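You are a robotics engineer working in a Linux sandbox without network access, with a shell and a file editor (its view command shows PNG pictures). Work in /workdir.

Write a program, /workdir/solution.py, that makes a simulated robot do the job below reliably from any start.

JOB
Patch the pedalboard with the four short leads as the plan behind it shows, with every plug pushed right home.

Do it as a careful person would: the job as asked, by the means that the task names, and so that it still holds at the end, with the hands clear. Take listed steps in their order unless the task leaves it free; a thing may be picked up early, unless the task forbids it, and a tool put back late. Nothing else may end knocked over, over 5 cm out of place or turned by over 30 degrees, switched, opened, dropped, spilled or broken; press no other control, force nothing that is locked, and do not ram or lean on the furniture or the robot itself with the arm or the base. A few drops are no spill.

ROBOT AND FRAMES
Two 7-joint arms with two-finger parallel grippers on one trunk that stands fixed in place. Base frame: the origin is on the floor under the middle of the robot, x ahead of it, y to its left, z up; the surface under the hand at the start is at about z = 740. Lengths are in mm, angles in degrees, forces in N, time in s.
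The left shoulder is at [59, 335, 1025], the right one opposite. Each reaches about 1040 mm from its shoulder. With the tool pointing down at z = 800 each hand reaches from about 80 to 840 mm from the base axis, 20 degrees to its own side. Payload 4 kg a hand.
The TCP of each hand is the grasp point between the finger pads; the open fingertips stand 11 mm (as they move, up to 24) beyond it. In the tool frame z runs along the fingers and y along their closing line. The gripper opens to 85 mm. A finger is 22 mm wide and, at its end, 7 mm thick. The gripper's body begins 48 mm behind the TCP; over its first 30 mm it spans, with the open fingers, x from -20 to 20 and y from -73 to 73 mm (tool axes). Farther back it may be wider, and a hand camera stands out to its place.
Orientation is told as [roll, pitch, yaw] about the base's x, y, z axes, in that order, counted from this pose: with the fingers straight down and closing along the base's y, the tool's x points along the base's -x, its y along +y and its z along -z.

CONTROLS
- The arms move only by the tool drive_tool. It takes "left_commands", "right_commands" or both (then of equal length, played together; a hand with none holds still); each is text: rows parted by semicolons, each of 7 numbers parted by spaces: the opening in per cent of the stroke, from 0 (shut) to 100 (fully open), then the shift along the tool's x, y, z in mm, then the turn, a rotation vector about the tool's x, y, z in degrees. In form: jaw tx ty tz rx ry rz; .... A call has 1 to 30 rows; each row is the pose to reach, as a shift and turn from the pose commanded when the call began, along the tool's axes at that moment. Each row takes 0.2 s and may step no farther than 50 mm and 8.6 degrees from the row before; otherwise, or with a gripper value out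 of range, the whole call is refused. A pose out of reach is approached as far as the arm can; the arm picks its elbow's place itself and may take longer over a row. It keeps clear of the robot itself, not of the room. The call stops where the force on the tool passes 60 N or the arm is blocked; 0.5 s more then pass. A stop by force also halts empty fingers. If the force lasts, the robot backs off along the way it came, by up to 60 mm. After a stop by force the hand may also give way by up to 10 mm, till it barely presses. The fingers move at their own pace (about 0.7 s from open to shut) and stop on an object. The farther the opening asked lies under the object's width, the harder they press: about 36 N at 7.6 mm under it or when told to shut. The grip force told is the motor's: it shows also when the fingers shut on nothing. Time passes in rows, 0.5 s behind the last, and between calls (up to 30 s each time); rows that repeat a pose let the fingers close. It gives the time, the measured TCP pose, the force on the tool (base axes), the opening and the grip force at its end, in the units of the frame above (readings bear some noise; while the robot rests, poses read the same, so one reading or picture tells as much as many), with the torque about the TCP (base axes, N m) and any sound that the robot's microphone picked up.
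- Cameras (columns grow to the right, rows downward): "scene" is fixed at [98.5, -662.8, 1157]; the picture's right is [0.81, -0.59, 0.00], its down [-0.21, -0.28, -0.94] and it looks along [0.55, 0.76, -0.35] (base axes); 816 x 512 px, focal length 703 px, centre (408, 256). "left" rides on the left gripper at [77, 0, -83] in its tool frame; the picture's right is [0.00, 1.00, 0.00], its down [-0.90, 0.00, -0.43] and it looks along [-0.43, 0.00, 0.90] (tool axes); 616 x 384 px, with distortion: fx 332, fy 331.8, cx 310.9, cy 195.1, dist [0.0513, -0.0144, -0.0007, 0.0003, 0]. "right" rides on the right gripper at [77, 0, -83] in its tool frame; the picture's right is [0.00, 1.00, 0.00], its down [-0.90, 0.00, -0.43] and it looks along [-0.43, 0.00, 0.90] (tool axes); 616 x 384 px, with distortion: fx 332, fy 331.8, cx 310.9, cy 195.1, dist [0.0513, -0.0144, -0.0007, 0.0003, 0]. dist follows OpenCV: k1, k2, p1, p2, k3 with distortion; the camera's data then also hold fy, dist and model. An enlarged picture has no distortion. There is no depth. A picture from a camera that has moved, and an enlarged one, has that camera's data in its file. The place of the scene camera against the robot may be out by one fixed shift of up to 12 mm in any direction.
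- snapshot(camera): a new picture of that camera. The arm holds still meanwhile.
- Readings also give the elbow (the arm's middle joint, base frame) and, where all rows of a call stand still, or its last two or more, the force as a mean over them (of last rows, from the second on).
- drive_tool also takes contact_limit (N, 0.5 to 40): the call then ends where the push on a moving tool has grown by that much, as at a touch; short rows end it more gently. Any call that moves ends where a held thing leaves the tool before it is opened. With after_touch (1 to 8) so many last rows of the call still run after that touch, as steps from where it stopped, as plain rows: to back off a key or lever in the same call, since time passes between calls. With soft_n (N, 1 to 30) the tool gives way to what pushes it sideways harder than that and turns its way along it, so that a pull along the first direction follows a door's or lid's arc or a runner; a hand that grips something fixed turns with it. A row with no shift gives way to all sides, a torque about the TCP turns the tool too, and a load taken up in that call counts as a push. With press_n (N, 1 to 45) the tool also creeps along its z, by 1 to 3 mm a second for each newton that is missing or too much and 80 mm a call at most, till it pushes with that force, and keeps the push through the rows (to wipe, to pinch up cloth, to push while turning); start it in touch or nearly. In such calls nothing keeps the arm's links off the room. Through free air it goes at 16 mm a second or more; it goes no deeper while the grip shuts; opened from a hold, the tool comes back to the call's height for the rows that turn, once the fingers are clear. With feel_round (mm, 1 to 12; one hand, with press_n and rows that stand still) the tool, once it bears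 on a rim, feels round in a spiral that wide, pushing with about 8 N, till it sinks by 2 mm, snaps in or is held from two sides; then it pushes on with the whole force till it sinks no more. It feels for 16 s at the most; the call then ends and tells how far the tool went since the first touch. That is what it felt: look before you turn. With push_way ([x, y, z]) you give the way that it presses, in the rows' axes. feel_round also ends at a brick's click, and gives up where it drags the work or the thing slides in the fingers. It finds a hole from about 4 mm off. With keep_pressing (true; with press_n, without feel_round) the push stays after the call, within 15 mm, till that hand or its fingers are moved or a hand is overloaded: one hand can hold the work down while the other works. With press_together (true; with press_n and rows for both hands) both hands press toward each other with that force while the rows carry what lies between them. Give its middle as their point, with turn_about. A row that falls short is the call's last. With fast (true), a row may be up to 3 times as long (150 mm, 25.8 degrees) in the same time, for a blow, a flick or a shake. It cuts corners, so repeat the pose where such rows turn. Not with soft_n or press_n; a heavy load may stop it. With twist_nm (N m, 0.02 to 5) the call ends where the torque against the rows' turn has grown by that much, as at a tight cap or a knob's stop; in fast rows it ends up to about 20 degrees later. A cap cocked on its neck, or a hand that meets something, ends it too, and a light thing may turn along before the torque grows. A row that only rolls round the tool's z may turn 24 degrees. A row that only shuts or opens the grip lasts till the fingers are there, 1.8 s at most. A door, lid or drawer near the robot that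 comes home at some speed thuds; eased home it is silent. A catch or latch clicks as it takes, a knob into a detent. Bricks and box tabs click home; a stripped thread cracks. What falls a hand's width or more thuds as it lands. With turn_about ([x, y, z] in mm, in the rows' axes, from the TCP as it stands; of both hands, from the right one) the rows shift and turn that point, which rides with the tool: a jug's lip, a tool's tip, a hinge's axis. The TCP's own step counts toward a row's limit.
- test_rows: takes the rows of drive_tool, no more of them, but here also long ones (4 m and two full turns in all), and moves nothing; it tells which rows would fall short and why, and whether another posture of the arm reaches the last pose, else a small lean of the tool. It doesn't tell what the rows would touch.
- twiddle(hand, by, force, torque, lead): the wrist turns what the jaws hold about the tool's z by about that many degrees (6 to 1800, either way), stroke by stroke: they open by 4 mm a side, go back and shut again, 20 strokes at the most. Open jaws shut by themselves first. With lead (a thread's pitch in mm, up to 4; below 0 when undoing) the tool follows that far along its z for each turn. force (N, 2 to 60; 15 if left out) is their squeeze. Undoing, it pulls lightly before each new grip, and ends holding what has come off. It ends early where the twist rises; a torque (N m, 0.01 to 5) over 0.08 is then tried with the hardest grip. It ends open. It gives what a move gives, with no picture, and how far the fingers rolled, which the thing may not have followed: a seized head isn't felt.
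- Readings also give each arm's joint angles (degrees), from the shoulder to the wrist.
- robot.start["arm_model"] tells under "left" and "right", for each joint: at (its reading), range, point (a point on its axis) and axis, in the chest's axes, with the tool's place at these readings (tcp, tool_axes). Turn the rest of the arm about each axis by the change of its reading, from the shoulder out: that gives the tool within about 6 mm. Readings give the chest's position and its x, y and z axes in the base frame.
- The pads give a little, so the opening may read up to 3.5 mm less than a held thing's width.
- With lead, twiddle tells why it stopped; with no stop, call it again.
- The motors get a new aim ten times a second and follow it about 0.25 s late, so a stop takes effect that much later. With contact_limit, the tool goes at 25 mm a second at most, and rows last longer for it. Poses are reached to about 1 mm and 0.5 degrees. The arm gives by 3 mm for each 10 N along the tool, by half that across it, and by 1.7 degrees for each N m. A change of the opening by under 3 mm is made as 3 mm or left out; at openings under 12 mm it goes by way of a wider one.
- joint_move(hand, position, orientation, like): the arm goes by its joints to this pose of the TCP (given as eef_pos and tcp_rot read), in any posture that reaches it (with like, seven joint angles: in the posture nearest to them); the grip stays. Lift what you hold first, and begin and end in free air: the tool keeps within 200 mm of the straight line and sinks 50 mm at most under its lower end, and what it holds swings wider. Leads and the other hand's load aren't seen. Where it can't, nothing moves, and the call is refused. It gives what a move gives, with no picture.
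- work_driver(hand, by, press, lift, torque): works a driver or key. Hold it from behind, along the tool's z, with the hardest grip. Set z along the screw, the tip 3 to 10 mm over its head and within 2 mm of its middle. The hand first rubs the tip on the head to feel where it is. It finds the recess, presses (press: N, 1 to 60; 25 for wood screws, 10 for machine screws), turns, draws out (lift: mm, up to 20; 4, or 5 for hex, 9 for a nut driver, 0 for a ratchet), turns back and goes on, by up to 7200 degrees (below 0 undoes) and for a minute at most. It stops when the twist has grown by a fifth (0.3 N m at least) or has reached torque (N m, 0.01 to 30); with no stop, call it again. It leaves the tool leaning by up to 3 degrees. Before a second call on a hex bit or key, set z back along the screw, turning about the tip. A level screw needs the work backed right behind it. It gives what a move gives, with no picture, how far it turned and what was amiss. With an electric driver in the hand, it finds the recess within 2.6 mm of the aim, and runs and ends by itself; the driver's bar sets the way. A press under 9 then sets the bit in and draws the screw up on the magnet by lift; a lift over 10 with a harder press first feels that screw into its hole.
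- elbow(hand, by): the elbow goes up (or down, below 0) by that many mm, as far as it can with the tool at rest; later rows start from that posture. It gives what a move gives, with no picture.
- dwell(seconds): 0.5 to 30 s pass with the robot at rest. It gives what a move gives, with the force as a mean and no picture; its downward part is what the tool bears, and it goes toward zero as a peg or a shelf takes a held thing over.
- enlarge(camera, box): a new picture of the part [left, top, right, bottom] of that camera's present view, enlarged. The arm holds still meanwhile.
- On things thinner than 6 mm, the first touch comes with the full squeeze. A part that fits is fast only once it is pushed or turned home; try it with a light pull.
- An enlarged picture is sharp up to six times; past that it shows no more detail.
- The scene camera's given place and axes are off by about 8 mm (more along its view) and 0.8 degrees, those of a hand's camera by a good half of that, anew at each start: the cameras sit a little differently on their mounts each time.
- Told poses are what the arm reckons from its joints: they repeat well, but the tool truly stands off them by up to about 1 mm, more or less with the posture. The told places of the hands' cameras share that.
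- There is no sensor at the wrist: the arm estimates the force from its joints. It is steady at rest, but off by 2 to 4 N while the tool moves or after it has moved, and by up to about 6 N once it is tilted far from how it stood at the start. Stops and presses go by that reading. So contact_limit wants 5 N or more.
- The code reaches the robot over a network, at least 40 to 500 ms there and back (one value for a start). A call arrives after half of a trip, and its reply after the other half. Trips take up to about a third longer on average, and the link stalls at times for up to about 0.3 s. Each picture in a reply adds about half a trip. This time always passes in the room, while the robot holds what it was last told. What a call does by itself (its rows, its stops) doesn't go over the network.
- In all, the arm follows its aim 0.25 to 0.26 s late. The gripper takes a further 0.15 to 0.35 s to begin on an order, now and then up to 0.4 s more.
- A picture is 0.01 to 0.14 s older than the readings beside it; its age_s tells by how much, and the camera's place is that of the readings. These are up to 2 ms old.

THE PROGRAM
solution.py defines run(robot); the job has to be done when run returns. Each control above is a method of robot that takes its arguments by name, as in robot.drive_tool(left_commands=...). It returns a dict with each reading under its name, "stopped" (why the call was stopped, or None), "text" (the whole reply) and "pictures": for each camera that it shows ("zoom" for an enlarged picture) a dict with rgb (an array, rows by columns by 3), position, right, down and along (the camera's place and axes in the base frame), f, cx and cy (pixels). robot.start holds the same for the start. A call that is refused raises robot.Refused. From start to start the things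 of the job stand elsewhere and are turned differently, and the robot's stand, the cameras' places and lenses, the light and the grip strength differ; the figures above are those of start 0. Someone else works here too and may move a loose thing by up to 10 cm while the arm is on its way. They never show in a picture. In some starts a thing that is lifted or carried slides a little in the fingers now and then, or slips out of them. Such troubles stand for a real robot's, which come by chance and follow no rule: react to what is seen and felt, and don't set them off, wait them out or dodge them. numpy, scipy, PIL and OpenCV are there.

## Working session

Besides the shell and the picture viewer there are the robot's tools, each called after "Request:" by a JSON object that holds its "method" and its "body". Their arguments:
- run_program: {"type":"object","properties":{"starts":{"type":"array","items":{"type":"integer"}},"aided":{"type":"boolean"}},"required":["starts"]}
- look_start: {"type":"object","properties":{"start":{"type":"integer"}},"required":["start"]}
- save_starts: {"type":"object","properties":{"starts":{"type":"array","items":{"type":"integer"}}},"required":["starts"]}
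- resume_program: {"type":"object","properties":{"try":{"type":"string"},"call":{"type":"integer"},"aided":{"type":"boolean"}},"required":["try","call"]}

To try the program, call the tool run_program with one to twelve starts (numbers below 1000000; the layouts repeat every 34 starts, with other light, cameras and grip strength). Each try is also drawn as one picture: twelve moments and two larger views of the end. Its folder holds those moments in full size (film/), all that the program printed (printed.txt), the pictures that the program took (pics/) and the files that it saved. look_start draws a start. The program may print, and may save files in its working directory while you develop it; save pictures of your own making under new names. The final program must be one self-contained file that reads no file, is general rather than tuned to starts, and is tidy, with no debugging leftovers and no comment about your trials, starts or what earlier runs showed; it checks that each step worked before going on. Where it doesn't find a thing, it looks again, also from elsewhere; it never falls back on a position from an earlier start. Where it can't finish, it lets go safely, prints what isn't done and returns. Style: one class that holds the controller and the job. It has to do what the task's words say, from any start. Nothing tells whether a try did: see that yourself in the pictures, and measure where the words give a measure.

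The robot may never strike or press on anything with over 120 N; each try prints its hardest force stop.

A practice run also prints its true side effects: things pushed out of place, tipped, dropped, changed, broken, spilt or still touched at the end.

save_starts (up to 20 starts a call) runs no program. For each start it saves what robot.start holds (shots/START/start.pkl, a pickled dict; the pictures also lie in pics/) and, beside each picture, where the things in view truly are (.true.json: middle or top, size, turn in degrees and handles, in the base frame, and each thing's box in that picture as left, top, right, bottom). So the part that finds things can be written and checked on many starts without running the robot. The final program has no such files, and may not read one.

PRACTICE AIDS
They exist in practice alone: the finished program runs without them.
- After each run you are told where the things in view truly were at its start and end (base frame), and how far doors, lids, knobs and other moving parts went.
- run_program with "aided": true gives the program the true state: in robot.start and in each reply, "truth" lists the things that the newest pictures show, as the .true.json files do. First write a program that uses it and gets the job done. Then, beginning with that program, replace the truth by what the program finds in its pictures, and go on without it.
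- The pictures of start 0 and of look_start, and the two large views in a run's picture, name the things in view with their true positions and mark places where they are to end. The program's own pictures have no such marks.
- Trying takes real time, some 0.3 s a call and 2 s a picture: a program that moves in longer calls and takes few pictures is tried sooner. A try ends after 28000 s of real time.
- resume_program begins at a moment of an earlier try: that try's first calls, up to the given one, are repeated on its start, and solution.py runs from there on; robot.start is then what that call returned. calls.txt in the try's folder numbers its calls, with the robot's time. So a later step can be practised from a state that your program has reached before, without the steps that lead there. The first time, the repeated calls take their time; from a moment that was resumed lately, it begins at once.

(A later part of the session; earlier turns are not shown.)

```bash
cd /workdir && cat runs/014_start1/log.txt | cut -c1-260 | sed -n 1,140p
```

```text
18 t19 measured [670.   14.8 781.    0.7] ([740.0, 15.0, 781.0], -89.0) {'left': array([ 3.3, -2.3, -1.2, -0.3,  0.6, -0.1]), 'right': array([-2.5,  0.2, -5.2,  0. , -0.1, -0.2])} 0.12
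22 t24 PLAN None 
28 t34 PLAN [(0, 2), (3, 6), (7, 4), (5, 1)] 
31 t38 inspect [670.1  14.9 781.    0.7] ([740.0, 15.0, 781.0], -89.0)  []
34 t42 CAUGHT ('red', None) 
39 t56 touch l d [-0.  -0.4 -1.7  0.1  0.   0.1] F [-0.3 -0.2  1.2] 27.9 stopped in row 5 (left hand): the force  [-200.6  151.1  -15.5] [92.9  0.   0. ]  
44 t63 touch r d [ 0.5 -0.1 -1.8  0.  -0.3 -0.1] F [-1.9 -0.3  2.6] 28.3  [-183.3 -235.1  -15.5] [-87.1   0.    0. ]  
46 t66 grip l d [0. 0. 0. 0. 0. 0.] F [-1. -1.  1.] 13.7  [-200.7  151.   -16.3] [93.   0.   0.1] ([467.0, 177.0, 747.0], 90) 
46 t66 grip r d [0. 0. 0. 0. 0. 0.] F [-2.9  1.1  1.8] 14.1  [-183.1 -235.1  -16.6] [-87.   -0.3  -0.1] ([491.0, -237.0, 747.0], 90) 
55 t81 inspect [670.2  14.9 781.    0.7] ([740.0, 15.0, 781.0], -89.0)  []
58 t84 CAUGHT ('yellow', None) 
63 t96 touch l d [ 0.3 -0.5 -1.9  0.2 -0.1  0.1] F [-2.  -1.1  6. ] 28.3  [-120.5  185.6  -15.5] [88.1  0.   0. ]  
68 t103 touch r d [ 0.6 -0.  -1.8 -0.  -0.1 -0.3] F [-0.8  0.6  4.2] 27.9  [-138.9 -200.6  -15.5] [-92.4   0.    0. ]  
70 t106 grip l d [0. 0. 0. 0. 0. 0.] F [-1.6 -1.7  2.7] 14.1  [-120.4  184.9  -16.9] [88.3 -0.1 -0. ] ([548.0, 212.0, 747.0], 90) 
70 t106 grip r d [0. 0. 0. 0. 0. 0.] F [-2.1 -0.1  1.4] 14.1  [-138.7 -200.2  -16.5] [-92.3   0.1  -0.2] ([533.0, -202.0, 747.0], 90) 
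79 t121 inspect [670.2  14.9 781.    0.7] ([740.0, 15.0, 781.0], -89.0)  []
82 t125 CAUGHT ('green', None) 
87 t138 touch l d [ 0.6 -0.3 -1.9  0.2 -0.1  0.2] F [-2.3 -0.1  3.4] 28.3  [-86.9 163.7 -15.5] [90.5  0.   0. ]  
92 t145 touch r d [ 0.4 -0.2 -1.5  0.   0.1 -0. ] F [-3.3 -0.9  4.8] 27.5  [ -91.1 -222.6  -15.5] [-90.2   0.    0. ]  
94 t148 grip l d [0. 0. 0. 0. 0. 0.] F [-0.8 -1.2  1. ] 14.1  [-86.1 163.  -16.7] [90.7 -0.1  0.3] ([582.0, 191.0, 747.0], 90) 
94 t148 grip r d [0. 0. 0. 0. 0. 0.] F [-1.3 -0.1  0.6] 14.1  [ -91.1 -221.9  -16.7] [-90.2   0.2  -0. ] ([582.0, -223.0, 747.0], 90) 
97 t154 TROUBLE a hand did not reach its place []
108 t169 inspect [670.2  14.9 781.    0.8] ([740.0, 15.0, 781.0], -89.0)  []
111 t173 CAUGHT ('purple', None) 
116 t186 touch l d [ 0.5 -0.5 -1.5  0.1 -0.1 -0.1] F [-1.  -1.1  4.2] 20.8  [-51.2 168.1 -14.6] [89.  0.  3.]  
121 t192 touch r d [ 1.3  0.5 -1.8 -0.   0.2 -0.2] F [-2.4  1.2  3.4] 28.3  [ -57.9 -218.2  -15.5] [-90.7   0.    0. ]  
123 t195 grip l d [0. 0. 0. 0. 0. 0.] F [-0.  -1.4  0.7] 14.1  [-50.7 167.6 -16. ] [89.1 -0.2  2.9] ([618.0, 195.0, 747.0], 90) 
123 t195 grip r d [0. 0. 0. 0. 0. 0.] F [-1.7  1.6  0.9] 14.1  [ -57.2 -217.4  -16.7] [-90.7   0.2  -0.2] ([616.0, -219.0, 747.0], 90) 
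132 t210 inspect [670.   14.8 781.    0.7] ([740.0, 15.0, 781.0], -89.0)  []
135 t214 CAUGHT ('yellow', None) 
140 t226 touch l d [ 0.1 -0.3 -1.8 -0.1  0.2 -0. ] F [-1.6 -0.5  1.1] 28.3 stopped in row 5 (left hand): the force  [-307.7  192.7  -15.5] [101.1   0.    0. ]  
142 t229 grip l d [0. 0. 0. 0. 0. 0.] F [-2.4 -0.6 -0.3] 13.7  [-307.6  192.9  -16.3] [101.6   0.2  -0. ] ([357.0, 217.0, 747.0], 90) 
152 t245 inspect [669.9  14.9 781.    0.7] ([740.0, 15.0, 781.0], -89.0)  []
159 t260 rest r d [ 0.4  0.2  0.7  0.1 -0.1 -0.2] F [-2.8 -0.6  5.3] 0.0  [19.9 47.  49. ] [  0.8  -5.  -35. ]  
160 t262 hold r d [ 0.1 -0.2  0.2  0.4 -1.1 -1.3] F [-3.1 -6.  30.2] 0.0  [19.9 47.  49. ] [  0.8  -5.  -35. ]  
165 t272 touch l d [ 0.5 -0.2 -1.8  0.4  0.2 -0.3] F [-2.2 -1.9  2.8] 27.5 stopped in row 5 (left hand): the force  [-128.8  189.3  -14. ] [ 91. -10.   0.]  
167 t275 grip l d [0. 0. 0. 0. 0. 0.] F [-1.9 -1.1  2.5] 14.1  [-128.1  188.9  -15.1] [91.4 -9.9 -0.2] ([539.0, 219.0, 747.0], 90) 
168 t279 TROUBLE provoked ('drop', 0)
169 t281 TROUBLE the purple plug slipped out of the fingers ['stops so far: 1, the hardest at 60 N']
174 t287 inspect [670.1  14.9 781.    0.7] ([740.0, 15.0, 781.0], -89.0) 0p 0.00 9.8 []
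181 t300 rest r d [ 0.4  0.3  0.7  0.2 -0.1 -0.7] F [-3.  -0.1  4.4] 0.0  [19.9 47.  49. ] [  0.8  -5.  -35. ]  
182 t303 hold r d [ 0.1 -0.2  0.2  0.4 -1.  -1.7] F [-3.2 -4.6 30.2] 0.0  [19.9 47.  49. ] [  0.8  -5.  -35. ]  
187 t312 touch l d [-0.1 -0.1 -2.   0.   0.  -0. ] F [-3.9 -2.1  2.7] 27.9  [-77.6 231.4 -14. ] [ 48.2 -10.    0. ]  
189 t315 grip l d [0. 0. 0. 0. 0. 0.] F [-2.5 -2.3  1. ] 14.1  [-77.3 231.5 -15.3] [ 48.2 -10.2   0.2] ([601.0, 257.0, 747.0], 90) 
192 t318 align l 0 purple 0.68 [-1.3 -0.3 19.1  9.2 -0. ] corr [ 1.7 -0.6  1.1 -0.1  0.1 -0.3] err [ 0.5  0.2 -0.1] {0}
195 t325 soft l 9.7 F [-2.8  0.4  1.2] Fo 35.8 ([642.0, 209.0, 781.0], 90) ([740.0, 15.0, 781.0], -89.0) ['stops so far: 1, the hardest at 60 N']
196 t327 firm l 14.4 F [-14.3   0.2   4.5] Fo 35.4 ([655.0, 209.0, 781.0], 91) ([740.0, 15.0, 781.0], -89.0) ['stops so far: 1, the hardest at 60 N']
197 t329 firm l 8.2 F [-22.7   1.2   4.3] Fo 35.1 ([662.0, 209.0, 781.0], 91) ([740.0, 15.0, 781.0], -89.0) ['heard: snap', 'stops so far: 1, the hardest at 60 N']
206 t343 inspect [670.   14.9 781.    0.7] ([740.0, 15.0, 781.0], -89.0) 0p 1.00 -0.3 [0]
213 t356 rest l d [ 0.2  0.   0.7  0.1 -0.1  0.2] F [0.8 1.7 3. ] 0.0  [ 19.9 217.   49. ] [ 0.8 -5.  35. ]  
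214 t358 hold l d [-0.9  0.4  0.1 -0.2 -1.1  0.9] F [ 0.3  3.5 30.6] 0.0  [ 19.9 217.   49. ] [ 0.8 -5.  35. ]  
219 t368 touch r d [-0.   0.  -1.7  0.4 -0.3 -0. ] F [-2.7  0.4  6.1] 27.5  [-172.2 -104.9  -14. ] [-85.8 -10.    0. ]  
221 t370 grip r d [0. 0. 0. 0. 0. 0.] F [-1.   1.2  3. ] 14.1  [-172.5 -104.9  -15.1] [-85.4  -9.9   0.1] ([500.0, -108.0, 747.0], 90) 
224 t375 align r 2 purple 0.67 [-1.5 -0.5 18.7 10.  -0.4] corr [ 0.9 -0.4  1.3  0.2 -0.7 -0. ] err [0.7 0.3 0.6] {2}
227 t381 soft r 10.6 F [-4.  -0.7 -0.6] Fo 35.9 ([645.0, 96.0, 781.0], 90) ([740.0, 15.0, 781.0], -89.0) ['stops so far: 1, the hardest at 60 N']
227 t381 TROUBLE provoked half
235 t392 inspect [670.1  14.8 781.    0.7] ([740.0, 15.0, 781.0], -89.0) 0p 1.00 -0.4 | 2p 1.00 21.4 [0]
242 t405 rest r d [-0.5 -0.4  0.8  0.2 -0.4 -0.4] F [-2.1  0.7  4.5] 0.0  [ 19.9 -67.   49. ] [  0.7  -5.  -35. ]  
243 t408 hold r d [-0.9 -0.9  0.3  0.4 -1.3 -1.4] F [-2.1 -3.4 31.6] 0.0  [ 19.9 -67.   49. ] [  0.7  -5.  -35. ]  
247 t417 firm l 2.5 F [-18.4   1.2   5.9] Fo 36.0 ([644.0, 95.0, 779.0], 94) ([740.0, 15.0, 781.0], -89.0) ['stops so far: 1, the hardest at 60 N']
248 t419 firm l 3.0 F [-25.8   0.7   3.1] Fo 36.0 ([644.0, 95.0, 779.0], 95) ([740.0, 15.0, 781.0], -89.0) ['stops so far: 1, the hardest at 60 N']
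249 t421 firm l 12.0 F [-25.7   1.    3.1] Fo 36.1 ([653.0, 95.0, 781.0], 91) ([740.0, 15.0, 781.0], -89.0) ['stops so far: 1, the hardest at 60 N']
250 t423 firm l 11.6 F [-28.6   2.1   4.6] Fo 35.6 ([664.0, 95.0, 781.0], 90) ([740.0, 15.0, 781.0], -89.0) ['heard: snap', 'stops so far: 1, the hardest at 60 N']
259 t437 inspect [670.2  14.8 781.    0.7] ([740.0, 15.0, 781.0], -89.0) 0p 0.99 -0.5 | 2p 1.00 -0.1 [0, 2]
266 t450 rest l d [ 0.7  0.4  0.6 -0.4 -0.4  0.3] F [-1.5  1.2  3.4] 0.0  [ 19.9 -11.   49. ] [ 0.6 -5.  35. ]  
267 t452 hold l d [ 0.2  0.9  0.1 -0.6 -1.5  1.5] F [-2.2  6.  28.6] 0.0  [ 19.9 -11.   49. ] [ 0.6 -5.  35. ]  
272 t462 touch r d [-0.2  0.  -1.7 -0.1 -0.  -0. ] F [-2.2 -0.5  0.7] 28.3 stopped in row 5 (right hand): the force [-253.3 -189.1  -14. ] [-89.5 -10.    0. ]  
274 t465 grip r d [0. 0. 0. 0. 0. 0.] F [-2.8  0.2 -0.9] 13.7  [-253.5 -188.4  -14.6] [-89.6 -10.   -0.1] ([419.0, -195.0, 747.0], 90) 
277 t469 align r 6 green 0.67 [-3.   0.2 19.8 10.  -0.3] corr [-1.7  0.8  1.7  0.3 -0.7 -0.1] err [0.9 0.2 0.1] {6}
280 t476 soft r 11.3 F [-2.7  0.6  0.2] Fo 35.4 ([647.0, -133.0, 781.0], 90) ([740.0, 15.0, 781.0], -89.0) ['stops so far: 1, the hardest at 60 N']
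281 t478 firm r 13.7 F [-13.4  -1.4   2.6] Fo 35.3 ([660.0, -133.0, 781.0], 91) ([740.0, 15.0, 781.0], -89.0) ['stops so far: 1, the hardest at 60 N']
282 t480 firm r 6.8 F [-23.5  -2.2   2.1] Fo 34.8 ([667.0, -133.0, 781.0], 90) ([740.0, 15.0, 781.0], -89.0) ['heard: snap', 'stops so far: 1, the hardest at 60 N']
291 t494 inspect [670.4  14.8 781.    0.7] ([740.0, 15.0, 781.0], -89.0) 0p 1.00 -0.3 | 2p 1.00 -0.1 | 6g 0.99 0.4 [0, 2, 6]
298 t508 rest r d [-0.3  0.5  0.8  0.4 -0.4 -0.1] F [-3.6  0.5  4.4] 0.0  [  19.9 -103.    49. ] [  0.7  -5.  -35. ]  
299 t510 hold r d [-0.5 -0.   0.3  0.7 -1.3 -1.2] F [-4.2 -3.4 31.4] 0.0  [  19.9 -103.    49. ] [  0.7  -5.  -35. ]  
304 t522 touch l d [ 0.   0.4 -1.9  0.4  0.1  0.1] F [-1.4 -3.1 -0.4] 28.3 stopped in row 5 (left hand): the force  [-245.4  124.7  -14. ] [110.8 -10.    0. ]  
306 t526 grip l d [0. 0. 0. 0. 0. 0.] F [-1.4 -2.   0.4] 13.7  [-245.2  124.3  -15. ] [111.2  -9.9   0.1] ([417.0, 152.0, 747.0], 90) 
307 t530 TROUBLE provoked bad
307 t530 TROUBLE pretend ['stops so far: 1, the hardest at 60 N']
315 t542 inspect [670.3  15.  781.    0.7] ([740.0, 15.0, 781.0], -89.0) 0p 0.99 -0.4 | 2p 1.00 -0.1 | 6g 0.96 0.4 | 3g 0.00 9.8 [0, 2, 6]
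322 t556 rest r d [ 0.5  0.4  0.7  0.  -0.2 -0.5] F [-3.1  1.   4.5] 0.0  [  19.9 -103.    49. ] [  0.8  -5.  -35. ]  
323 t558 hold r d [ 0.2 -0.   0.3  0.3 -1.1 -1.2] F [-2.7 -3.  31.4] 0.0  [  19.9 -103.    49. ] [  0.8  -5.  -35. ]  
328 t567 touch l d [-0.3 -0.3 -1.6 -0.1 -0.1  0.1] F [-2.4  0.   1.6] 27.5 stopped in row 5 (left hand): the force  [-69.7  42.6 -14. ] [ 14.7 -10.    0. ]  
330 t570 grip l d [0. 0. 0. 0. 0. 0.] F [-1.9 -0.7  0.1] 14.1  [-69.9  42.8 -14.6] [ 14.6 -10.2   0.1] ([616.0, 61.0, 747.0], 90) 
333 t572 align l 3 green 0.69 [-1.   0.2 19.8  9.8  0.5] corr [ 1.1 -0.4  1.5 -0.2 -0.4 -0.1] err [0.4 0.1 0.5] {3}
336 t579 soft l 10.7 F [-2.7  1.4  1.4] Fo 35.4 ([645.0, 47.0, 781.0], 90) ([740.0, 15.0, 781.0], -89.0) ['stops so far: 1, the hardest at 60 N']
337 t581 firm l 19.9 F [-11.6   3.5   2.5] Fo 35.1 ([665.0, 47.0, 781.0], 90) ([740.0, 15.0, 781.0], -89.0) ['heard: snap', 'stops so far: 1, the hardest at 60 N']
346 t594 inspect [670.5  14.9 781.    0.7] ([740.0, 15.0, 781.0], -89.0) 0p 1.00 -0.1 | 2p 1.00 0.1 | 6g 0.97 -0.2 | 3g 1.00 0.3 [0, 2, 3, 6]
353 t608 rest l d [-0.7  0.3  0.6  0.1  0.2  0.2] F [-0.1  1.5  2.8] 0.0  [ 19.9 -47.   49. ] [ 0.7 -5.  35. ]  
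354 t610 hold l d [-1.1  0.9  0.1 -0.  -0.7  1.5] F [ 0.3  5.5 28.6] 0.0  [ 19.9 -47.   49. ] [ 0.7 -5.  35. ]  
359 t620 touch r d [ 1.   0.3 -1.9  0.  -0.  -0.1] F [-1.6 -0.3  3. ] 27.5  [-287. -191.  -14.] [-91.2 -10.    0. ]  
361 t623 grip r d [0. 0. 0. 0. 0. 0.] F [-2.3  1.3 -0.6] 14.1  [-286.3 -191.5  -15.5] [-91.1  -9.6   0.2] ([386.0, -198.0, 747.0], 90) 
364 t627 align r 7 yellow 0.67 [-2.8 -0.4 19.5 10.  -0.3] corr [-0.3  0.3 -0.5  0.3 -0.3 -0. ] err [ 1.2 -0.4 -0.5] {7}
367 t634 soft r 11.4 F [-3.1  0.8 -1.3] Fo 35.3 ([648.0, -180.0, 780.0], 91) ([740.0, 15.0, 781.0], -89.0) ['stops so far: 1, the hardest at 60 N']
368 t636 firm r 16.4 F [-13.9  -0.8   1.1] Fo 34.9 ([664.0, -181.0, 781.0], 91) ([740.0, 15.0, 781.0], -89.0) ['stops so far: 1, the hardest at 60 N']
369 t638 firm r 3.8 F [-25.4  -2.4   3.7] Fo 34.5 ([667.0, -181.0, 781.0], 91) ([740.0, 15.0, 781.0], -89.0) ['heard: snap', 'stops so far: 1, the hardest at 60 N']
378 t652 inspect [670.3  14.8 781.    0.7] ([740.0, 15.0, 781.0], -89.0) 0p 1.00 -0.1 | 2p 1.00 0.1 | 6g 0.95 -0.2 | 3g 1.00 0.3 | 7y 0.81 -0.9 [0, 2, 3, 6, 7]
385 t667 rest r d [ 0.9 -1.4  0.6 -0.2  0.2 -0.3] F [-3.3 -0.8  5.1] 0.0  [  19.9 -181.    49. ] [  0.7  -5.  -35. ]  
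386 t669 hold r d [ 0.5 -1.8  0.2  0.1 -0.8 -1.2] F [-1.2 -2.5 31.6] 0.0  [  19.9 -181.    49. ] [  0.7  -5.  -35. ]  
391 t680 touch l d [ 0.8  0.1 -1.8 -0.   0.4  0.1] F [-1.5 -2.2  2.7] 27.9  [-275.8   51.3  -14. ] [118.6 -10.    0. ]  
393 t682 grip l d [0. 0. 0. 0. 0. 0.] F [-1.4 -2.2  0.5] 14.1  [-274.8   50.9  -15.3] [118.6  -9.6   0.1] ([387.0, 78.0, 747.0], 90) 
394 t687 TROUBLE provoked ('drop', 4)
395 t689 TROUBLE the yellow plug slipped out of the fingers ['stops so far: 1, the hardest at 60 N']
400 t695 inspect [670.3  15.  781.    0.7] ([740.0, 15.0, 781.0], -89.0) 0p 1.00 -0.2 | 2p 1.00 0.1 | 6g 0.96 0.1 | 3g 1.00 0.2 | 7y 0.84 -0.6 | 4y 0.00 9.8 [0, 2, 3, 6, 7]
407 t709 rest r d [-0.2  0.9  0.7 -0.1 -0.   0. ] F [-1.8  1.6  3.2] 0.0  [  19.9 -181.    49. ] [  0.7  -5.  -35. ]  
408 t711 hold r d [-0.6  0.4  0.3  0.3 -1.1 -1.1] F [-2.  -1.6 31.1] 0.0  [  19.9 -181.    49. ] [  0.7  -5.  -35. ]  
413 t721 touch l d [ 0.  -0.4 -0.3  0.  -0.3 -0.1] F [ 0.6 -1.2  2.9] 28.8 stopped in row 6 (left hand): the force  [-119.6   63.2  -14. ] [ 65.3 -10.    0. ]  
415 t725 grip l d [0. 0. 0. 0. 0. 0.] F [ 1.3 -1.1  2.5] 15.5 stopped in row 2 (left hand): the held t [-118.6   62.6  -11.3] [65.  -9.8  0.4] ([561.0, 92.0, 751.0], 89) 
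418 t730 align l 4 yellow 0.59 [-3.  -0.2 16.5 24.   0.4] corr [ -3.9  -0.7  -2.9  -0.1 -14.6  -0.2] err [ 0.6  0.4 -0. ] {4}
421 t733 align l 4 yellow 0.58 [-3.1 -0.5 16.2 23.8  0.8] corr [-0.1 -0.8  0.4 -0.   0.1  0.1] err [ 0.3  0.3 -0.3] {4}
424 t739 soft l 10.1 F [-3.3 -0.2  1.4] Fo 35.9 ([645.0, -19.0, 782.0], 89) ([740.0, 15.0, 781.0], -89.0) ['stops so far: 1, the hardest at 60 N']
425 t742 firm l 17.7 F [-12.2   1.    2.9] Fo 35.8 ([663.0, -19.0, 781.0], 90) ([740.0, 15.0, 781.0], -89.0) ['stops so far: 1, the hardest at 60 N']
426 t744 firm l 3.0 F [-24.3   2.3   3.9] Fo 35.2 ([665.0, -19.0, 781.0], 90) ([740.0, 15.0, 781.0], -89.0) ['heard: snap', 'stops so far: 1, the hardest at 60 N']
435 t758 inspect [670.4  15.  781.    0.6] ([740.0, 15.0, 781.0], -89.0) 0p 1.00 0.0 | 2p 1.00 -0.1 | 6g 0.99 0.1 | 3g 1.00 0.3 | 7y 0.87 -0.6 | 4y 0.99 0.5 [0, 2, 3, 4, 6, 7]
442 t772 rest r d [ 0.7 -1.   0.7  0.3 -0.5 -0.3] F [-2.9  0.5  4.5] 0.0  [19.9 11.  49. ] [  0.7  -5.  -35. ]  
443 t774 hold r d [ 0.4 -1.5  0.3  0.6 -1.6 -1.4] F [-4.5 -3.5 30. ] 0.0  [19.9 11.  49. ] [  0.7  -5.  -35. ]  
448 t784 touch l d [ 1.  -0.2 -1.8 -0.1 -0.   0.2] F [-0.7 -0.8  4. ] 27.5  [-360.7  189.5  -14. ] [ 89.6 -10.    0. ]  
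450 t787 grip l d [0. 0. 0. 0. 0. 0.] F [-0.8 -2.8  1.7] 14.1  [-360.7  188.8  -15.3] [89.5 -9.8 -0. ] ([308.0, 217.0, 747.0], 90) 
453 t791 align l 1 red 0.67 [-3.5  0.5 20.2  8.5  0.4] corr [-0.5 -1.   1.8  0.   1.2  0.1] err [ 0.6 -0.1 -0.3] {1}
456 t798 soft l 11.4 F [-2.2  0.4  1.4] Fo 35.5 ([644.0, 161.0, 781.0], 90) ([740.0, 15.0, 781.0], -89.0) ['stops so far: 1, the hardest at 60 N']
457 t800 firm l 14.6 F [-13.7   1.2   4.2] Fo 35.6 ([658.0, 161.0, 781.0], 91) ([740.0, 15.0, 781.0], -89.0) ['stops so far: 1, the hardest at 60 N']
458 t802 firm l 6.7 F [-23.7   2.2   3.7] Fo 34.9 ([663.0, 161.0, 781.0], 91) ([740.0, 15.0, 781.0], -89.0) ['heard: snap', 'stops so far: 1, the hardest at 60 N']
467 t816 inspect [670.4  14.9 781.    0.7] ([740.0, 15.0, 781.0], -89.0) 0p 1.00 -0.1 | 2p 1.00 0.1 | 6g 0.94 -0.0 | 3g 1.00 0.0 | 7y 0.85 -0.6 | 4y 0.99 0.2 | 1r 1.00 0.0 [0, 1, 2, 3, 4, 6, 7]
474 t829 rest l d [ 0.2  0.7  0.6 -0.1 -0.   0.2] F [-1.2  2.7  4.7] 0.0  [19.9 67.  49. ] [ 0.7 -5.  35. ]  
475 t831 hold l d [-0.2  1.1  0.1 -0.3 -1.   1.3] F [-1.1  7.  30.8] 0.0  [19.9 67.  49. ] [ 0.7 -5.  35. ]  
480 t842 touch r d [ 0.   0.3 -1.7 -0.4  0.1 -0.4] F [-2.3 -0.4  5.3] 27.9  [-323.   -53.8  -14. ] [-130.8  -10.     0. ]  
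482 t844 grip r d [0. 0. 0. 0. 0. 0.] F [-0.6  0.6  0.8] 14.1  [-323.   -53.5  -15.1] [-131.1   -9.9   -0.5] ([335.0, -57.0, 747.0], 90) 
483 t850 TROUBLE provoked ('drop', 5)
484 t852 TROUBLE the red plug slipped out of the fingers ['stops so far: 1, the hardest at 60 N']
489 t858 inspect [670.4  15.  781.    0.7] ([740.0, 15.0, 781.0], -89.0) 0p 1.00 -0.4 | 2p 1.00 0.0 | 6g 0.98 0.2 | 3g 1.00 0.0 | 7y 0.84 -0.8 | 4y 0.99 0.1 | 1r 1.00 -0.3 | 5r 0.00 9.8 [0, 1, 2, 3, 4, 6, 7]
496 t870 rest l d [-0.4  0.9  0.7 -0.  -0.3  0.1] F [-0.4  1.6  3. ] 0.0  [19.9 67.  49. ] [ 0.7 -5.  35. ]  
497 t872 hold l d [-1.   1.4  0.1 -0.2 -1.1  1.1] F [-1.9  4.2 29.7] 0.0  [19.9 67.  49. ] [ 0.7 -5.  35. ]  
502 t881 touch r d [ 0.  -0.1 -1.7  0.1  0.3 -0.3] F [-1.6  0.5  3.4] 28.3  [ -95.4 -124.9  -14. ] [-59.2 -10.    0. ]  
504 t884 grip r d [0. 0. 0. 0. 0. 0.] F [-1.5  1.9  1. ] 13.7  [ -95.5 -125.4  -15. ] [-59.   -9.8  -0.3] ([584.0, -124.0, 748.0], 81) 
507 t888 align r 5 red 0.60 [ 0.   0.5 16.5 19.  -0.3] corr [ 0.5 -0.1 -2.9  0.5 -9.5 -0.3] err [0.6 0.4 0.3] {5}
510 t891 align r 5 red 0.60 [ 0.3  0.1 15.7 19.2  1.1] corr [-0.5 -0.8 -0.2 -0.1 -0.3  0.2] err [1.1 0.3 0.1] {5}
513 t897 soft r 7.4 F [-3.7  0.2 -0.1] Fo 36.2 ([643.0, -67.0, 781.0], 90) ([740.0, 15.0, 781.0], -89.0) ['stops so far: 1, the hardest at 60 N']
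514 t900 firm r 17.6 F [-13.3  -0.9   2.4] Fo 35.7 ([661.0, -67.0, 781.0], 90) ([740.0, 15.0, 781.0], -89.0) ['stops so far: 1, the hardest at 60 N']
515 t902 firm r 1.6 F [-25.3  -1.6   3.7] Fo 35.3 ([662.0, -67.0, 781.0], 90) ([740.0, 15.0, 781.0], -89.0) ['stops so far: 1, the hardest at 60 N']
516 t904 firm r 0.5 F [-30.3  -1.5   1.1] Fo 35.4 ([662.0, -67.0, 781.0], 90) ([740.0, 15.0, 781.0], -89.0) ['stops so far: 1, the hardest at 60 N']
```

```bash
cd /workdir && cat runs/014_start1/log.txt | cut -c1-230 | sed -n 141,200p; echo ======; grep -n -A60 "('drop', 5)" runs/014_start2/log.txt | cut -c1-230 | head -40
```

```text
517 t906 firm r 1.5 F [-35.1  -2.3   0.2] Fo 35.3 ([662.0, -67.0, 781.0], 90) ([740.0, 15.0, 781.0], -89.0) ['stops so far: 1, the hardest at 60 N']
525 t918 inspect [670.6  14.7 781.    0.7] ([740.0, 15.0, 781.0], -89.0) 0p 0.99 -0.4 | 2p 1.00 -0.1 | 6g 0.98 0.5 | 3g 1.00 0.0 | 7y 0.80 -0.5 | 4y 0.98 0.1 | 1r 1.00 -0.3 | 5r 1.00 4.5 [0, 1, 2, 3, 4, 6, 7]
532 t930 rest l d [-0.4 -0.1  0.6  0.1  0.1  0.1] F [-0.   2.3  2.4] 0.0  [19.9 67.  49. ] [ 0.7 -5.  35. ]  
533 t932 hold l d [-0.9  0.2 -0.  -0.2 -0.9  1.2] F [-0.9  5.2 30. ] 0.0  [19.9 67.  49. ] [ 0.7 -5.  35. ]  
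537 t942 firm r 1.4 F [-20.3  -2.8   4.6] Fo 36.1 ([662.0, -67.0, 781.0], 90) ([740.0, 15.0, 781.0], -89.0) ['stops so far: 1, the hardest at 60 N']
538 t944 firm r 1.1 F [-26.6  -2.3   3.5] Fo 36.2 ([662.0, -67.0, 781.0], 90) ([740.0, 15.0, 781.0], -89.0) ['stops so far: 1, the hardest at 60 N']
539 t946 firm r 3.1 F [-29.9  -2.3   3.6] Fo 35.9 ([662.0, -66.0, 781.0], 90) ([740.0, 15.0, 781.0], -89.0) ['stops so far: 1, the hardest at 60 N']
540 t948 firm r 2.4 F [-34.3  -2.6   3.9] Fo 35.6 ([662.0, -66.0, 781.0], 89) ([740.0, 15.0, 781.0], -89.0) ['stops so far: 1, the hardest at 60 N']
548 t959 inspect [670.6  14.7 781.    0.7] ([740.0, 15.0, 781.0], -89.0) 0p 1.00 -0.2 | 2p 1.00 -0.1 | 6g 0.98 0.0 | 3g 1.00 0.0 | 7y 0.84 -0.7 | 4y 0.98 0.1 | 1r 1.00 -0.2 | 5r 1.00 4.6 [0, 1, 2, 3, 4, 6, 7]
555 t972 rest l d [-0.1 -0.3  0.5 -0.1 -0.   0.1] F [-0.7  2.6  3.7] 0.0  [19.9 67.  49. ] [ 0.7 -5.  35. ]  
556 t974 hold l d [-0.7  0.4  0.1 -0.4 -1.1  1.1] F [-0.7  5.9 29.9] 0.0  [19.9 67.  49. ] [ 0.7 -5.  35. ]  
560 t984 firm r 1.1 F [-19.8  -3.8   3.6] Fo 35.1 ([662.0, -67.0, 781.0], 91) ([740.0, 15.0, 781.0], -89.0) ['stops so far: 1, the hardest at 60 N']
561 t986 firm r 1.1 F [-26.5  -2.2   3.5] Fo 34.9 ([662.0, -67.0, 781.0], 91) ([740.0, 15.0, 781.0], -89.0) ['stops so far: 1, the hardest at 60 N']
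562 t988 firm r 4.2 F [-29.5  -2.5   3.1] Fo 34.7 ([662.0, -67.0, 781.0], 91) ([740.0, 15.0, 781.0], -89.0) ['stops so far: 1, the hardest at 60 N']
563 t990 firm r 1.5 F [-34.8  -1.6   2.2] Fo 34.6 ([662.0, -67.0, 781.0], 90) ([740.0, 15.0, 781.0], -89.0) ['stops so far: 1, the hardest at 60 N']
571 t1001 inspect [670.6  14.7 781.    0.7] ([740.0, 15.0, 781.0], -89.0) 0p 1.00 -0.2 | 2p 1.00 -0.1 | 6g 0.99 0.3 | 3g 1.00 -0.1 | 7y 0.82 -0.7 | 4y 0.98 0.1 | 1r 1.00 -0.5 | 5r 1.00 4.5 [0, 1, 2, 3, 4, 6, 7]
578 t1014 rest l d [-0.9  0.3  0.7 -0.2 -0.3  0.1] F [-1.   1.5  2.6] 0.0  [19.9 67.  49. ] [ 0.7 -5.  35. ]  
579 t1016 hold l d [-1.2  0.7  0.1 -0.2 -1.1  1. ] F [-2.9  4.  29.7] 0.0  [19.9 67.  49. ] [ 0.7 -5.  35. ]  
583 t1026 firm r 1.9 F [-19.8  -3.    4.7] Fo 35.1 ([662.0, -67.0, 781.0], 91) ([740.0, 15.0, 781.0], -89.0) ['stops so far: 1, the hardest at 60 N']
584 t1028 firm r 1.6 F [-26.5  -2.3   2.7] Fo 35.2 ([662.0, -67.0, 781.0], 91) ([740.0, 15.0, 781.0], -89.0) ['stops so far: 1, the hardest at 60 N']
585 t1030 firm r 4.3 F [-29.4  -2.6   2.8] Fo 34.9 ([662.0, -67.0, 781.0], 91) ([740.0, 15.0, 781.0], -89.0) ['stops so far: 1, the hardest at 60 N']
586 t1033 firm r 1.6 F [-34.6  -3.5   3.7] Fo 34.6 ([662.0, -67.0, 781.0], 89) ([740.0, 15.0, 781.0], -89.0) ['stops so far: 1, the hardest at 60 N']
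594 t1044 inspect [670.6  14.7 781.    0.7] ([740.0, 15.0, 781.0], -89.0) 0p 1.00 -0.4 | 2p 1.00 -0.1 | 6g 0.98 0.0 | 3g 1.00 0.1 | 7y 0.84 -1.2 | 4y 1.00 0.0 | 1r 1.00 -0.5 | 5r 0.99 4.4 [0, 1, 2, 3, 4, 6, 7]
601 t1057 rest l d [ 0.  -0.4  0.4 -0.2 -0.2  0.4] F [-0.5  2.3  3. ] 0.0  [19.9 67.  49. ] [ 0.7 -5.  35. ]  
602 t1059 hold l d [-0.4 -0.  -0.1 -0.6 -1.2  1.4] F [-0.4  5.8 30.4] 0.0  [19.9 67.  49. ] [ 0.7 -5.  35. ]  
606 t1068 firm r 1.4 F [-19.2  -2.7   6.4] Fo 35.9 ([662.0, -67.0, 781.0], 91) ([741.0, 15.0, 781.0], -89.0) ['stops so far: 1, the hardest at 60 N']
607 t1071 firm r 0.7 F [-27.1  -2.4   3.6] Fo 35.5 ([662.0, -67.0, 781.0], 91) ([741.0, 15.0, 781.0], -89.0) ['stops so far: 1, the hardest at 60 N']
608 t1073 firm r 3.6 F [-29.6  -2.1   2.9] Fo 36.0 ([662.0, -67.0, 781.0], 91) ([741.0, 15.0, 781.0], -89.0) ['stops so far: 1, the hardest at 60 N']
609 t1075 firm r 1.8 F [-34.8  -2.3   4.6] Fo 35.4 ([662.0, -67.0, 781.0], 89) ([741.0, 15.0, 781.0], -89.0) ['stops so far: 1, the hardest at 60 N']
617 t1087 inspect [670.6  14.7 781.    0.7] ([741.0, 15.0, 781.0], -89.0) 0p 0.99 -0.4 | 2p 1.00 -0.1 | 6g 0.99 -0.1 | 3g 1.00 -0.1 | 7y 0.89 -1.2 | 4y 1.00 -0.1 | 1r 1.00 -0.4 | 5r 1.00 4.4 [0, 1, 2, 3, 4, 6, 7]
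624 t1098 rest l d [ 0.7  0.2  0.6 -0.  -0.4  0.2] F [-0.1  2.5  3.9] 0.0  [19.9 67.  49. ] [ 0.7 -5.  35. ]  
625 t1100 hold l d [ 0.3  0.6  0.1 -0.3 -1.4  1.1] F [-0.5  6.  30.2] 0.0  [19.9 67.  49. ] [ 0.7 -5.  35. ]  
629 t1110 firm r 1.3 F [-19.1  -4.2   5. ] Fo 35.8 ([662.0, -67.0, 781.0], 90) ([741.0, 15.0, 781.0], -89.0) ['stops so far: 1, the hardest at 60 N']
630 t1112 firm r 1.9 F [-26.4  -2.5   3.5] Fo 35.7 ([662.0, -67.0, 781.0], 90) ([741.0, 15.0, 781.0], -89.0) ['stops so far: 1, the hardest at 60 N']
631 t1115 firm r 4.3 F [-29.4  -2.1   2.3] Fo 35.7 ([662.0, -67.0, 781.0], 90) ([741.0, 15.0, 781.0], -89.0) ['stops so far: 1, the hardest at 60 N']
632 t1117 firm r 0.6 F [-34.8  -1.7   2.9] Fo 35.4 ([662.0, -67.0, 781.0], 89) ([741.0, 15.0, 781.0], -89.0) ['stops so far: 1, the hardest at 60 N']
640 t1128 inspect [670.6  14.7 781.    0.7] ([741.0, 15.0, 781.0], -89.0) 0p 0.99 -0.4 | 2p 1.00 -0.1 | 6g 0.98 -0.3 | 3g 1.00 -0.1 | 7y 0.89 -1.3 | 4y 0.98 -0.4 | 1r 1.00 -0.4 | 5r 1.00 4.1 [0, 1, 2, 3, 4, 6, 7]
647 t1141 rest l d [ 0.3 -0.1  0.5 -0.4 -0.3  0.3] F [-0.2  2.9  3.3] 0.0  [19.9 67.  49. ] [ 0.7 -5.  35. ]  
648 t1144 hold l d [-0.1  0.4 -0.  -0.7 -1.2  1.3] F [-2.   5.3 29.6] 0.0  [19.9 67.  49. ] [ 0.7 -5.  35. ]  
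652 t1154 firm r 1.5 F [-19.3  -2.2   7.1] Fo 34.8 ([662.0, -67.0, 781.0], 91) ([741.0, 15.0, 781.0], -89.0) ['stops so far: 1, the hardest at 60 N']
653 t1156 firm r 1.7 F [-26.1  -1.9   4.8] Fo 34.7 ([662.0, -67.0, 781.0], 90) ([741.0, 15.0, 781.0], -89.0) ['stops so far: 1, the hardest at 60 N']
654 t1158 firm r 2.7 F [-30.1  -0.3   4.7] Fo 34.7 ([662.0, -67.0, 781.0], 90) ([741.0, 15.0, 781.0], -89.0) ['stops so far: 1, the hardest at 60 N']
655 t1160 firm r 0.9 F [-35.5  -1.    4.7] Fo 34.5 ([662.0, -67.0, 781.0], 90) ([741.0, 15.0, 781.0], -89.0) ['stops so far: 1, the hardest at 60 N']
663 t1172 inspect [670.6  14.7 781.    0.7] ([741.0, 15.0, 781.0], -89.0) 0p 0.99 -0.4 | 2p 1.00 -0.1 | 6g 1.00 -0.3 | 3g 0.99 -0.4 | 7y 0.84 -1.4 | 4y 0.98 -0.5 | 1r 1.00 -0.5 | 5r 1.00 4.1 [0, 1, 2, 3, 4, 6, 7]
670 t1183 rest l d [-0.7 -0.3  0.5 -0.2  0.2 -0.1] F [-0.6  1.5  4.8] 0.0  [19.9 67.  49. ] [ 0.7 -5.  35. ]  
671 t1186 hold l d [-1.2  0.2 -0.  -0.6 -1.1  1. ] F [-1.3  4.3 30.4] 0.0  [19.9 67.  49. ] [ 0.7 -5.  35. ]  
675 t1196 firm r 0.9 F [-19.6  -2.5   5.1] Fo 34.6 ([662.0, -67.0, 781.0], 91) ([741.0, 15.0, 781.0], -89.0) ['stops so far: 1, the hardest at 60 N']
676 t1198 firm r 0.7 F [-26.8  -2.4   4.2] Fo 34.5 ([662.0, -67.0, 781.0], 90) ([741.0, 15.0, 781.0], -89.0) ['stops so far: 1, the hardest at 60 N']
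677 t1200 firm r 4.2 F [-29.5  -1.4   3.7] Fo 34.6 ([662.0, -67.0, 781.0], 91) ([741.0, 15.0, 781.0], -89.0) ['stops so far: 1, the hardest at 60 N']
678 t1202 firm r 1.1 F [-35.3  -2.1   4.4] Fo 34.2 ([663.0, -67.0, 781.0], 90) ([741.0, 15.0, 781.0], -89.0) ['stops so far: 1, the hardest at 60 N']
686 t1213 inspect [670.6  14.7 781.    0.7] ([741.0, 15.0, 781.0], -89.0) 0p 0.99 -0.8 | 2p 1.00 -0.5 | 6g 0.99 -0.2 | 3g 1.00 -0.7 | 7y 0.82 -1.0 | 4y 0.98 -0.3 | 1r 1.00 -0.8 | 5r 0.99 4.1 [0, 1, 2, 3, 4, 6, 7]
693 t1224 rest l d [ 0.7  0.2  0.7 -0.1 -0.3  0.1] F [-0.9  2.1  2.6] 0.0  [19.9 67.  49. ] [ 0.7 -5.  35. ]  
694 t1226 hold l d [-0.1  0.7 -0.  -0.4 -1.3  1.2] F [-1.6  4.7 29.4] 0.0  [19.9 67.  49. ] [ 0.7 -5.  35. ]  
698 t1237 firm r 1.0 F [-19.7  -3.7   4.5] Fo 35.2 ([662.0, -67.0, 781.0], 91) ([741.0, 15.0, 781.0], -89.0) ['stops so far: 1, the hardest at 60 N']
699 t1239 firm r 1.6 F [-26.5  -2.8   2.8] Fo 35.1 ([662.0, -67.0, 781.0], 90) ([741.0, 15.0, 781.0], -89.0) ['stops so far: 1, the hardest at 60 N']
700 t1241 firm r 3.8 F [-29.1  -2.8   2.1] Fo 34.9 ([663.0, -67.0, 781.0], 90) ([741.0, 15.0, 781.0], -89.0) ['stops so far: 1, the hardest at 60 N']
701 t1243 firm r 0.8 F [-34.5  -2.2   3.3] Fo 34.8 ([663.0, -67.0, 781.0], 89) ([741.0, 15.0, 781.0], -89.0) ['stops so far: 1, the hardest at 60 N']
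709 t1255 inspect [670.6  14.7 781.    0.7] ([741.0, 15.0, 781.0], -89.0) 0p 1.00 -0.8 | 2p 1.00 -0.5 | 6g 0.99 -0.4 | 3g 1.00 -0.5 | 7y 0.89 -1.4 | 4y 0.99 -0.3 | 1r 1.00 -0.8 | 5r 0.99 4.1 [0, 1, 2, 3, 4, 6, 7]
716 t1266 rest l d [ 0.7 -0.   1.   0.2 -0.2 -0.3] F [-0.1  1.6  2.3] 0.0  [19.9 67.  49. ] [ 0.7 -5.  35. ]  
717 t1268 hold l d [-0.8  0.7  0.1 -0.1 -1.2  0.7] F [-2.5  4.5 28.4] 0.0  [19.9 67.  49. ] [ 0.7 -5.  35. ]  
======
130:502 t797 TROUBLE provoked ('drop', 5)
131-503 t799 TROUBLE the red plug slipped out of the fingers []
132-508 t805 inspect [710.1  33.7 780.6   0.1] ([780.0, 34.0, 781.0], -90.0) 0p 0.93 0.1 | 2p 0.96 0.2 | 6g 0.98 0.8 | 3g 0.99 -0.3 | 7y 0.86 -0.4 | 4y 1.00 1.0 | 1r 0.96 -0.3 | 5r 0.00 9.8 [0, 1, 2, 3, 4, 6, 7]
133-515 t818 rest l d [ 0.1  0.3  0.5 -0.2 -0.2 -0.1] F [1.  0.6 3.8] 0.0  [19.9 67.  49. ] [ 0.1 -5.  35. ]  
134-516 t820 hold l d [-0.3  0.8  0.  -0.5 -1.3  0.9] F [ 0.   1.5 29.3] 0.0  [19.9 67.  49. ] [ 0.1 -5.  35. ]  
135-521 t828 touch r d [-0.4  0.3 -1.4  0.1 -0.  -0.1] F [-2.8 -0.5  3.9] 27.9  [ -91.5 -124.7  -14. ] [-54.4 -10.    0. ]  
136-523 t830 grip r d [0. 0. 0. 0. 0. 0.] F [-2.6 -1.   2.4] 13.6  [ -91.8 -125.8  -14.8] [-54.4 -10.   -0. ] ([627.0, -102.0, 748.0], 81) 
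137-526 t833 align r 5 red 0.59 [ 0.7 -0.5 16.1 19.  -0.4] corr [-1.4  0.1 -2.3 -0.1 -9.7 -0.1] err [-0.2 -0.9 -0.7] {5}
138-529 t836 align r 5 red 0.59 [ 1.   0.6 16.8 19.2 -0.5] corr [ 0.8  0.1  0.3 -0.2 -0.2 -0.1] err [ 0.5 -0.7 -0.7] {5}
139-532 t842 soft r 4.6 F [-5.4 -2.9  1.1] Fo 36.2 ([678.0, -47.0, 782.0], 89) ([780.0, 34.0, 781.0], -90.0) []
140-533 t848 feel r 18.0 F [-10.   -3.   -1.2] Fo 36.3 ([691.0, -47.0, 782.0], 88) ([780.0, 34.0, 781.0], -90.0) ['the right tool went since the first touch: [5.6, -0.1, 0.2]', 'stopped in row 5 (right hand): it sank and bears aga
141-534 t850 firm r 3.1 F [-19.4  -3.6   2.7] Fo 35.7 ([694.0, -47.0, 782.0], 89) ([780.0, 34.0, 781.0], -90.0) []
142-535 t852 firm r 6.9 F [-23.9  -3.4   1.1] Fo 35.8 ([701.0, -47.0, 781.0], 89) ([780.0, 34.0, 781.0], -90.0) []
143-536 t854 firm r 0.9 F [-31.1  -4.5   2. ] Fo 35.4 ([701.0, -47.0, 781.0], 89) ([780.0, 34.0, 781.0], -90.0) []
144-537 t856 firm r 0.3 F [-35.3  -4.2   1.4] Fo 35.4 ([701.0, -47.0, 781.0], 90) ([780.0, 34.0, 781.0], -90.0) []
145-545 t868 inspect [709.3  34.1 780.6   0.1] ([780.0, 34.0, 781.0], -90.0) 0p 0.97 -0.9 | 2p 0.96 -1.1 | 6g 0.99 -0.7 | 3g 0.95 -1.6 | 7y 0.81 -1.8 | 4y 1.00 -0.7 | 1r 0.96 -1.0 | 5r 1.00 3.4 [0, 1, 2, 3, 4, 6, 7]
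146-552 t881 rest l d [ 0.4  0.2  0.3  0.1 -0.1  0.2] F [0.5 1.2 3.4] 0.0  [19.9 67.  49. ] [ 0.1 -5.  35. ]  
147-553 t883 hold l d [-0.2  0.6 -0.2 -0.3 -1.2  1.3] F [ 0.4  4.3 29.3] 0.0  [19.9 67.  49. ] [ 0.1 -5.  35. ]  
148-557 t892 firm r 0.7 F [-20.   -5.2   4.2] Fo 35.4 ([701.0, -47.0, 781.0], 89) ([780.0, 34.0, 781.0], -90.0) []
149-558 t894 firm r 0.3 F [-27.4  -4.4   3.8] Fo 35.3 ([701.0, -47.0, 781.0], 89) ([780.0, 34.0, 781.0], -90.0) []
150-559 t896 firm r 0.3 F [-30.8  -3.8   3.4] Fo 35.3 ([701.0, -47.0, 781.0], 89) ([780.0, 34.0, 781.0], -90.0) []
151-560 t898 firm r 4.8 F [-33.4  -3.    3.3] Fo 35.1 ([701.0, -47.0, 781.0], 90) ([780.0, 34.0, 781.0], -90.0) []
152-568 t908 inspect [709.3  34.1 780.6   0.1] ([780.0, 34.0, 781.0], -90.0) 0p 0.96 -1.0 | 2p 0.94 -1.1 | 6g 0.99 -0.8 | 3g 0.97 -1.3 | 7y 0.81 -2.0 | 4y 1.00 -0.5 | 1r 0.94 -1.1 | 5r 1.00 3.7 [0, 1, 2, 3, 4, 6, 7]
153-575 t919 rest l d [-0.3  0.7  0.5 -0.1 -0.1 -0.1] F [0.7 1.7 2.9] 0.0  [19.9 67.  49. ] [ 0.1 -5.  35. ]  
154-576 t921 hold l d [-0.7  1.3 -0.1 -0.3 -1.4  1. ] F [ 1.1  3.5 28.8] 0.0  [19.9 67.  49. ] [ 0.1 -5.  35. ]  
155-580 t930 firm r 1.6 F [-19.9  -5.1   4.1] Fo 35.0 ([701.0, -47.0, 781.0], 89) ([780.0, 34.0, 781.0], -90.0) []
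156-581 t932 firm r 0.5 F [-27.1  -4.1   3.9] Fo 34.6 ([701.0, -47.0, 781.0], 89) ([780.0, 34.0, 781.0], -90.0) []
157-582 t934 firm r 1.3 F [-30.7  -3.2   2.7] Fo 34.5 ([701.0, -47.0, 781.0], 90) ([780.0, 34.0, 781.0], -90.0) []
158-583 t936 firm r 4.6 F [-32.8  -3.3   1.6] Fo 34.6 ([701.0, -47.0, 781.0], 89) ([780.0, 34.0, 781.0], -90.0) []
159-591 t947 inspect [709.3  34.1 780.6   0.1] ([780.0, 34.0, 781.0], -90.0) 0p 0.99 -0.7 | 2p 0.97 -0.8 | 6g 0.99 -0.7 | 3g 0.99 -1.2 | 7y 0.87 -2.0 | 4y 1.00 -1.0 | 1r 0.98 -1.4 | 5r 1.00 3.5 [0, 1, 2, 3, 4, 6, 7]
160-598 t959 rest l d [-0.4  0.4  0.4 -0.  -0.1  0.1] F [0.1 0.8 4.1] 0.0  [19.9 67.  49. ] [ 0.1 -5.  35. ]  
161-599 t961 hold l d [-1.   1.  -0.2 -0.3 -1.1  1. ] F [ 0.   3.2 29.4] 0.0  [19.9 67.  49. ] [ 0.1 -5.  35. ]  
162-603 t970 firm r 1.0 F [-19.6  -4.7   5.1] Fo 34.8 ([701.0, -47.0, 781.0], 90) ([780.0, 34.0, 781.0], -90.0) []
163-604 t972 firm r 1.3 F [-26.2  -3.9   3. ] Fo 34.6 ([701.0, -47.0, 781.0], 90) ([780.0, 34.0, 781.0], -90.0) []
164-605 t974 firm r 2.0 F [-31.1  -3.6   2.9] Fo 34.7 ([701.0, -47.0, 781.0], 90) ([781.0, 34.0, 781.0], -90.0) []
165-606 t976 firm r 3.0 F [-34.   -3.5   2.6] Fo 34.4 ([701.0, -47.0, 781.0], 90) ([781.0, 34.0, 781.0], -90.0) []
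166-614 t986 inspect [709.3  34.1 780.6   0.1] ([781.0, 34.0, 781.0], -90.0) 0p 0.96 -0.9 | 2p 0.94 -1.1 | 6g 1.00 -1.0 | 3g 0.97 -1.3 | 7y 0.79 -2.8 | 4y 1.00 -1.1 | 1r 0.97 -1.4 | 5r 1.00 3.2 [0, 1, 2, 3, 4, 6, 7]
167-621 t998 rest l d [ 1.   0.2  0.3 -0.2 -0.1 -0. ] F [0.5 1.5 3.3] 0.0  [19.9 67.  49. ] [ 0.1 -5.  35. ]  
168-622 t1000 hold l d [-0.1  0.6  0.2 -0.5 -1.2  0.9] F [-0.6  4.2 28.9] 0.0  [19.9 67.  49. ] [ 0.1 -5.  35. ]  
169-626 t1008 firm r 1.1 F [-20.2  -5.3   4.4] Fo 35.0 ([701.0, -47.0, 781.0], 90) ([781.0, 34.0, 781.0], -90.0) []
```

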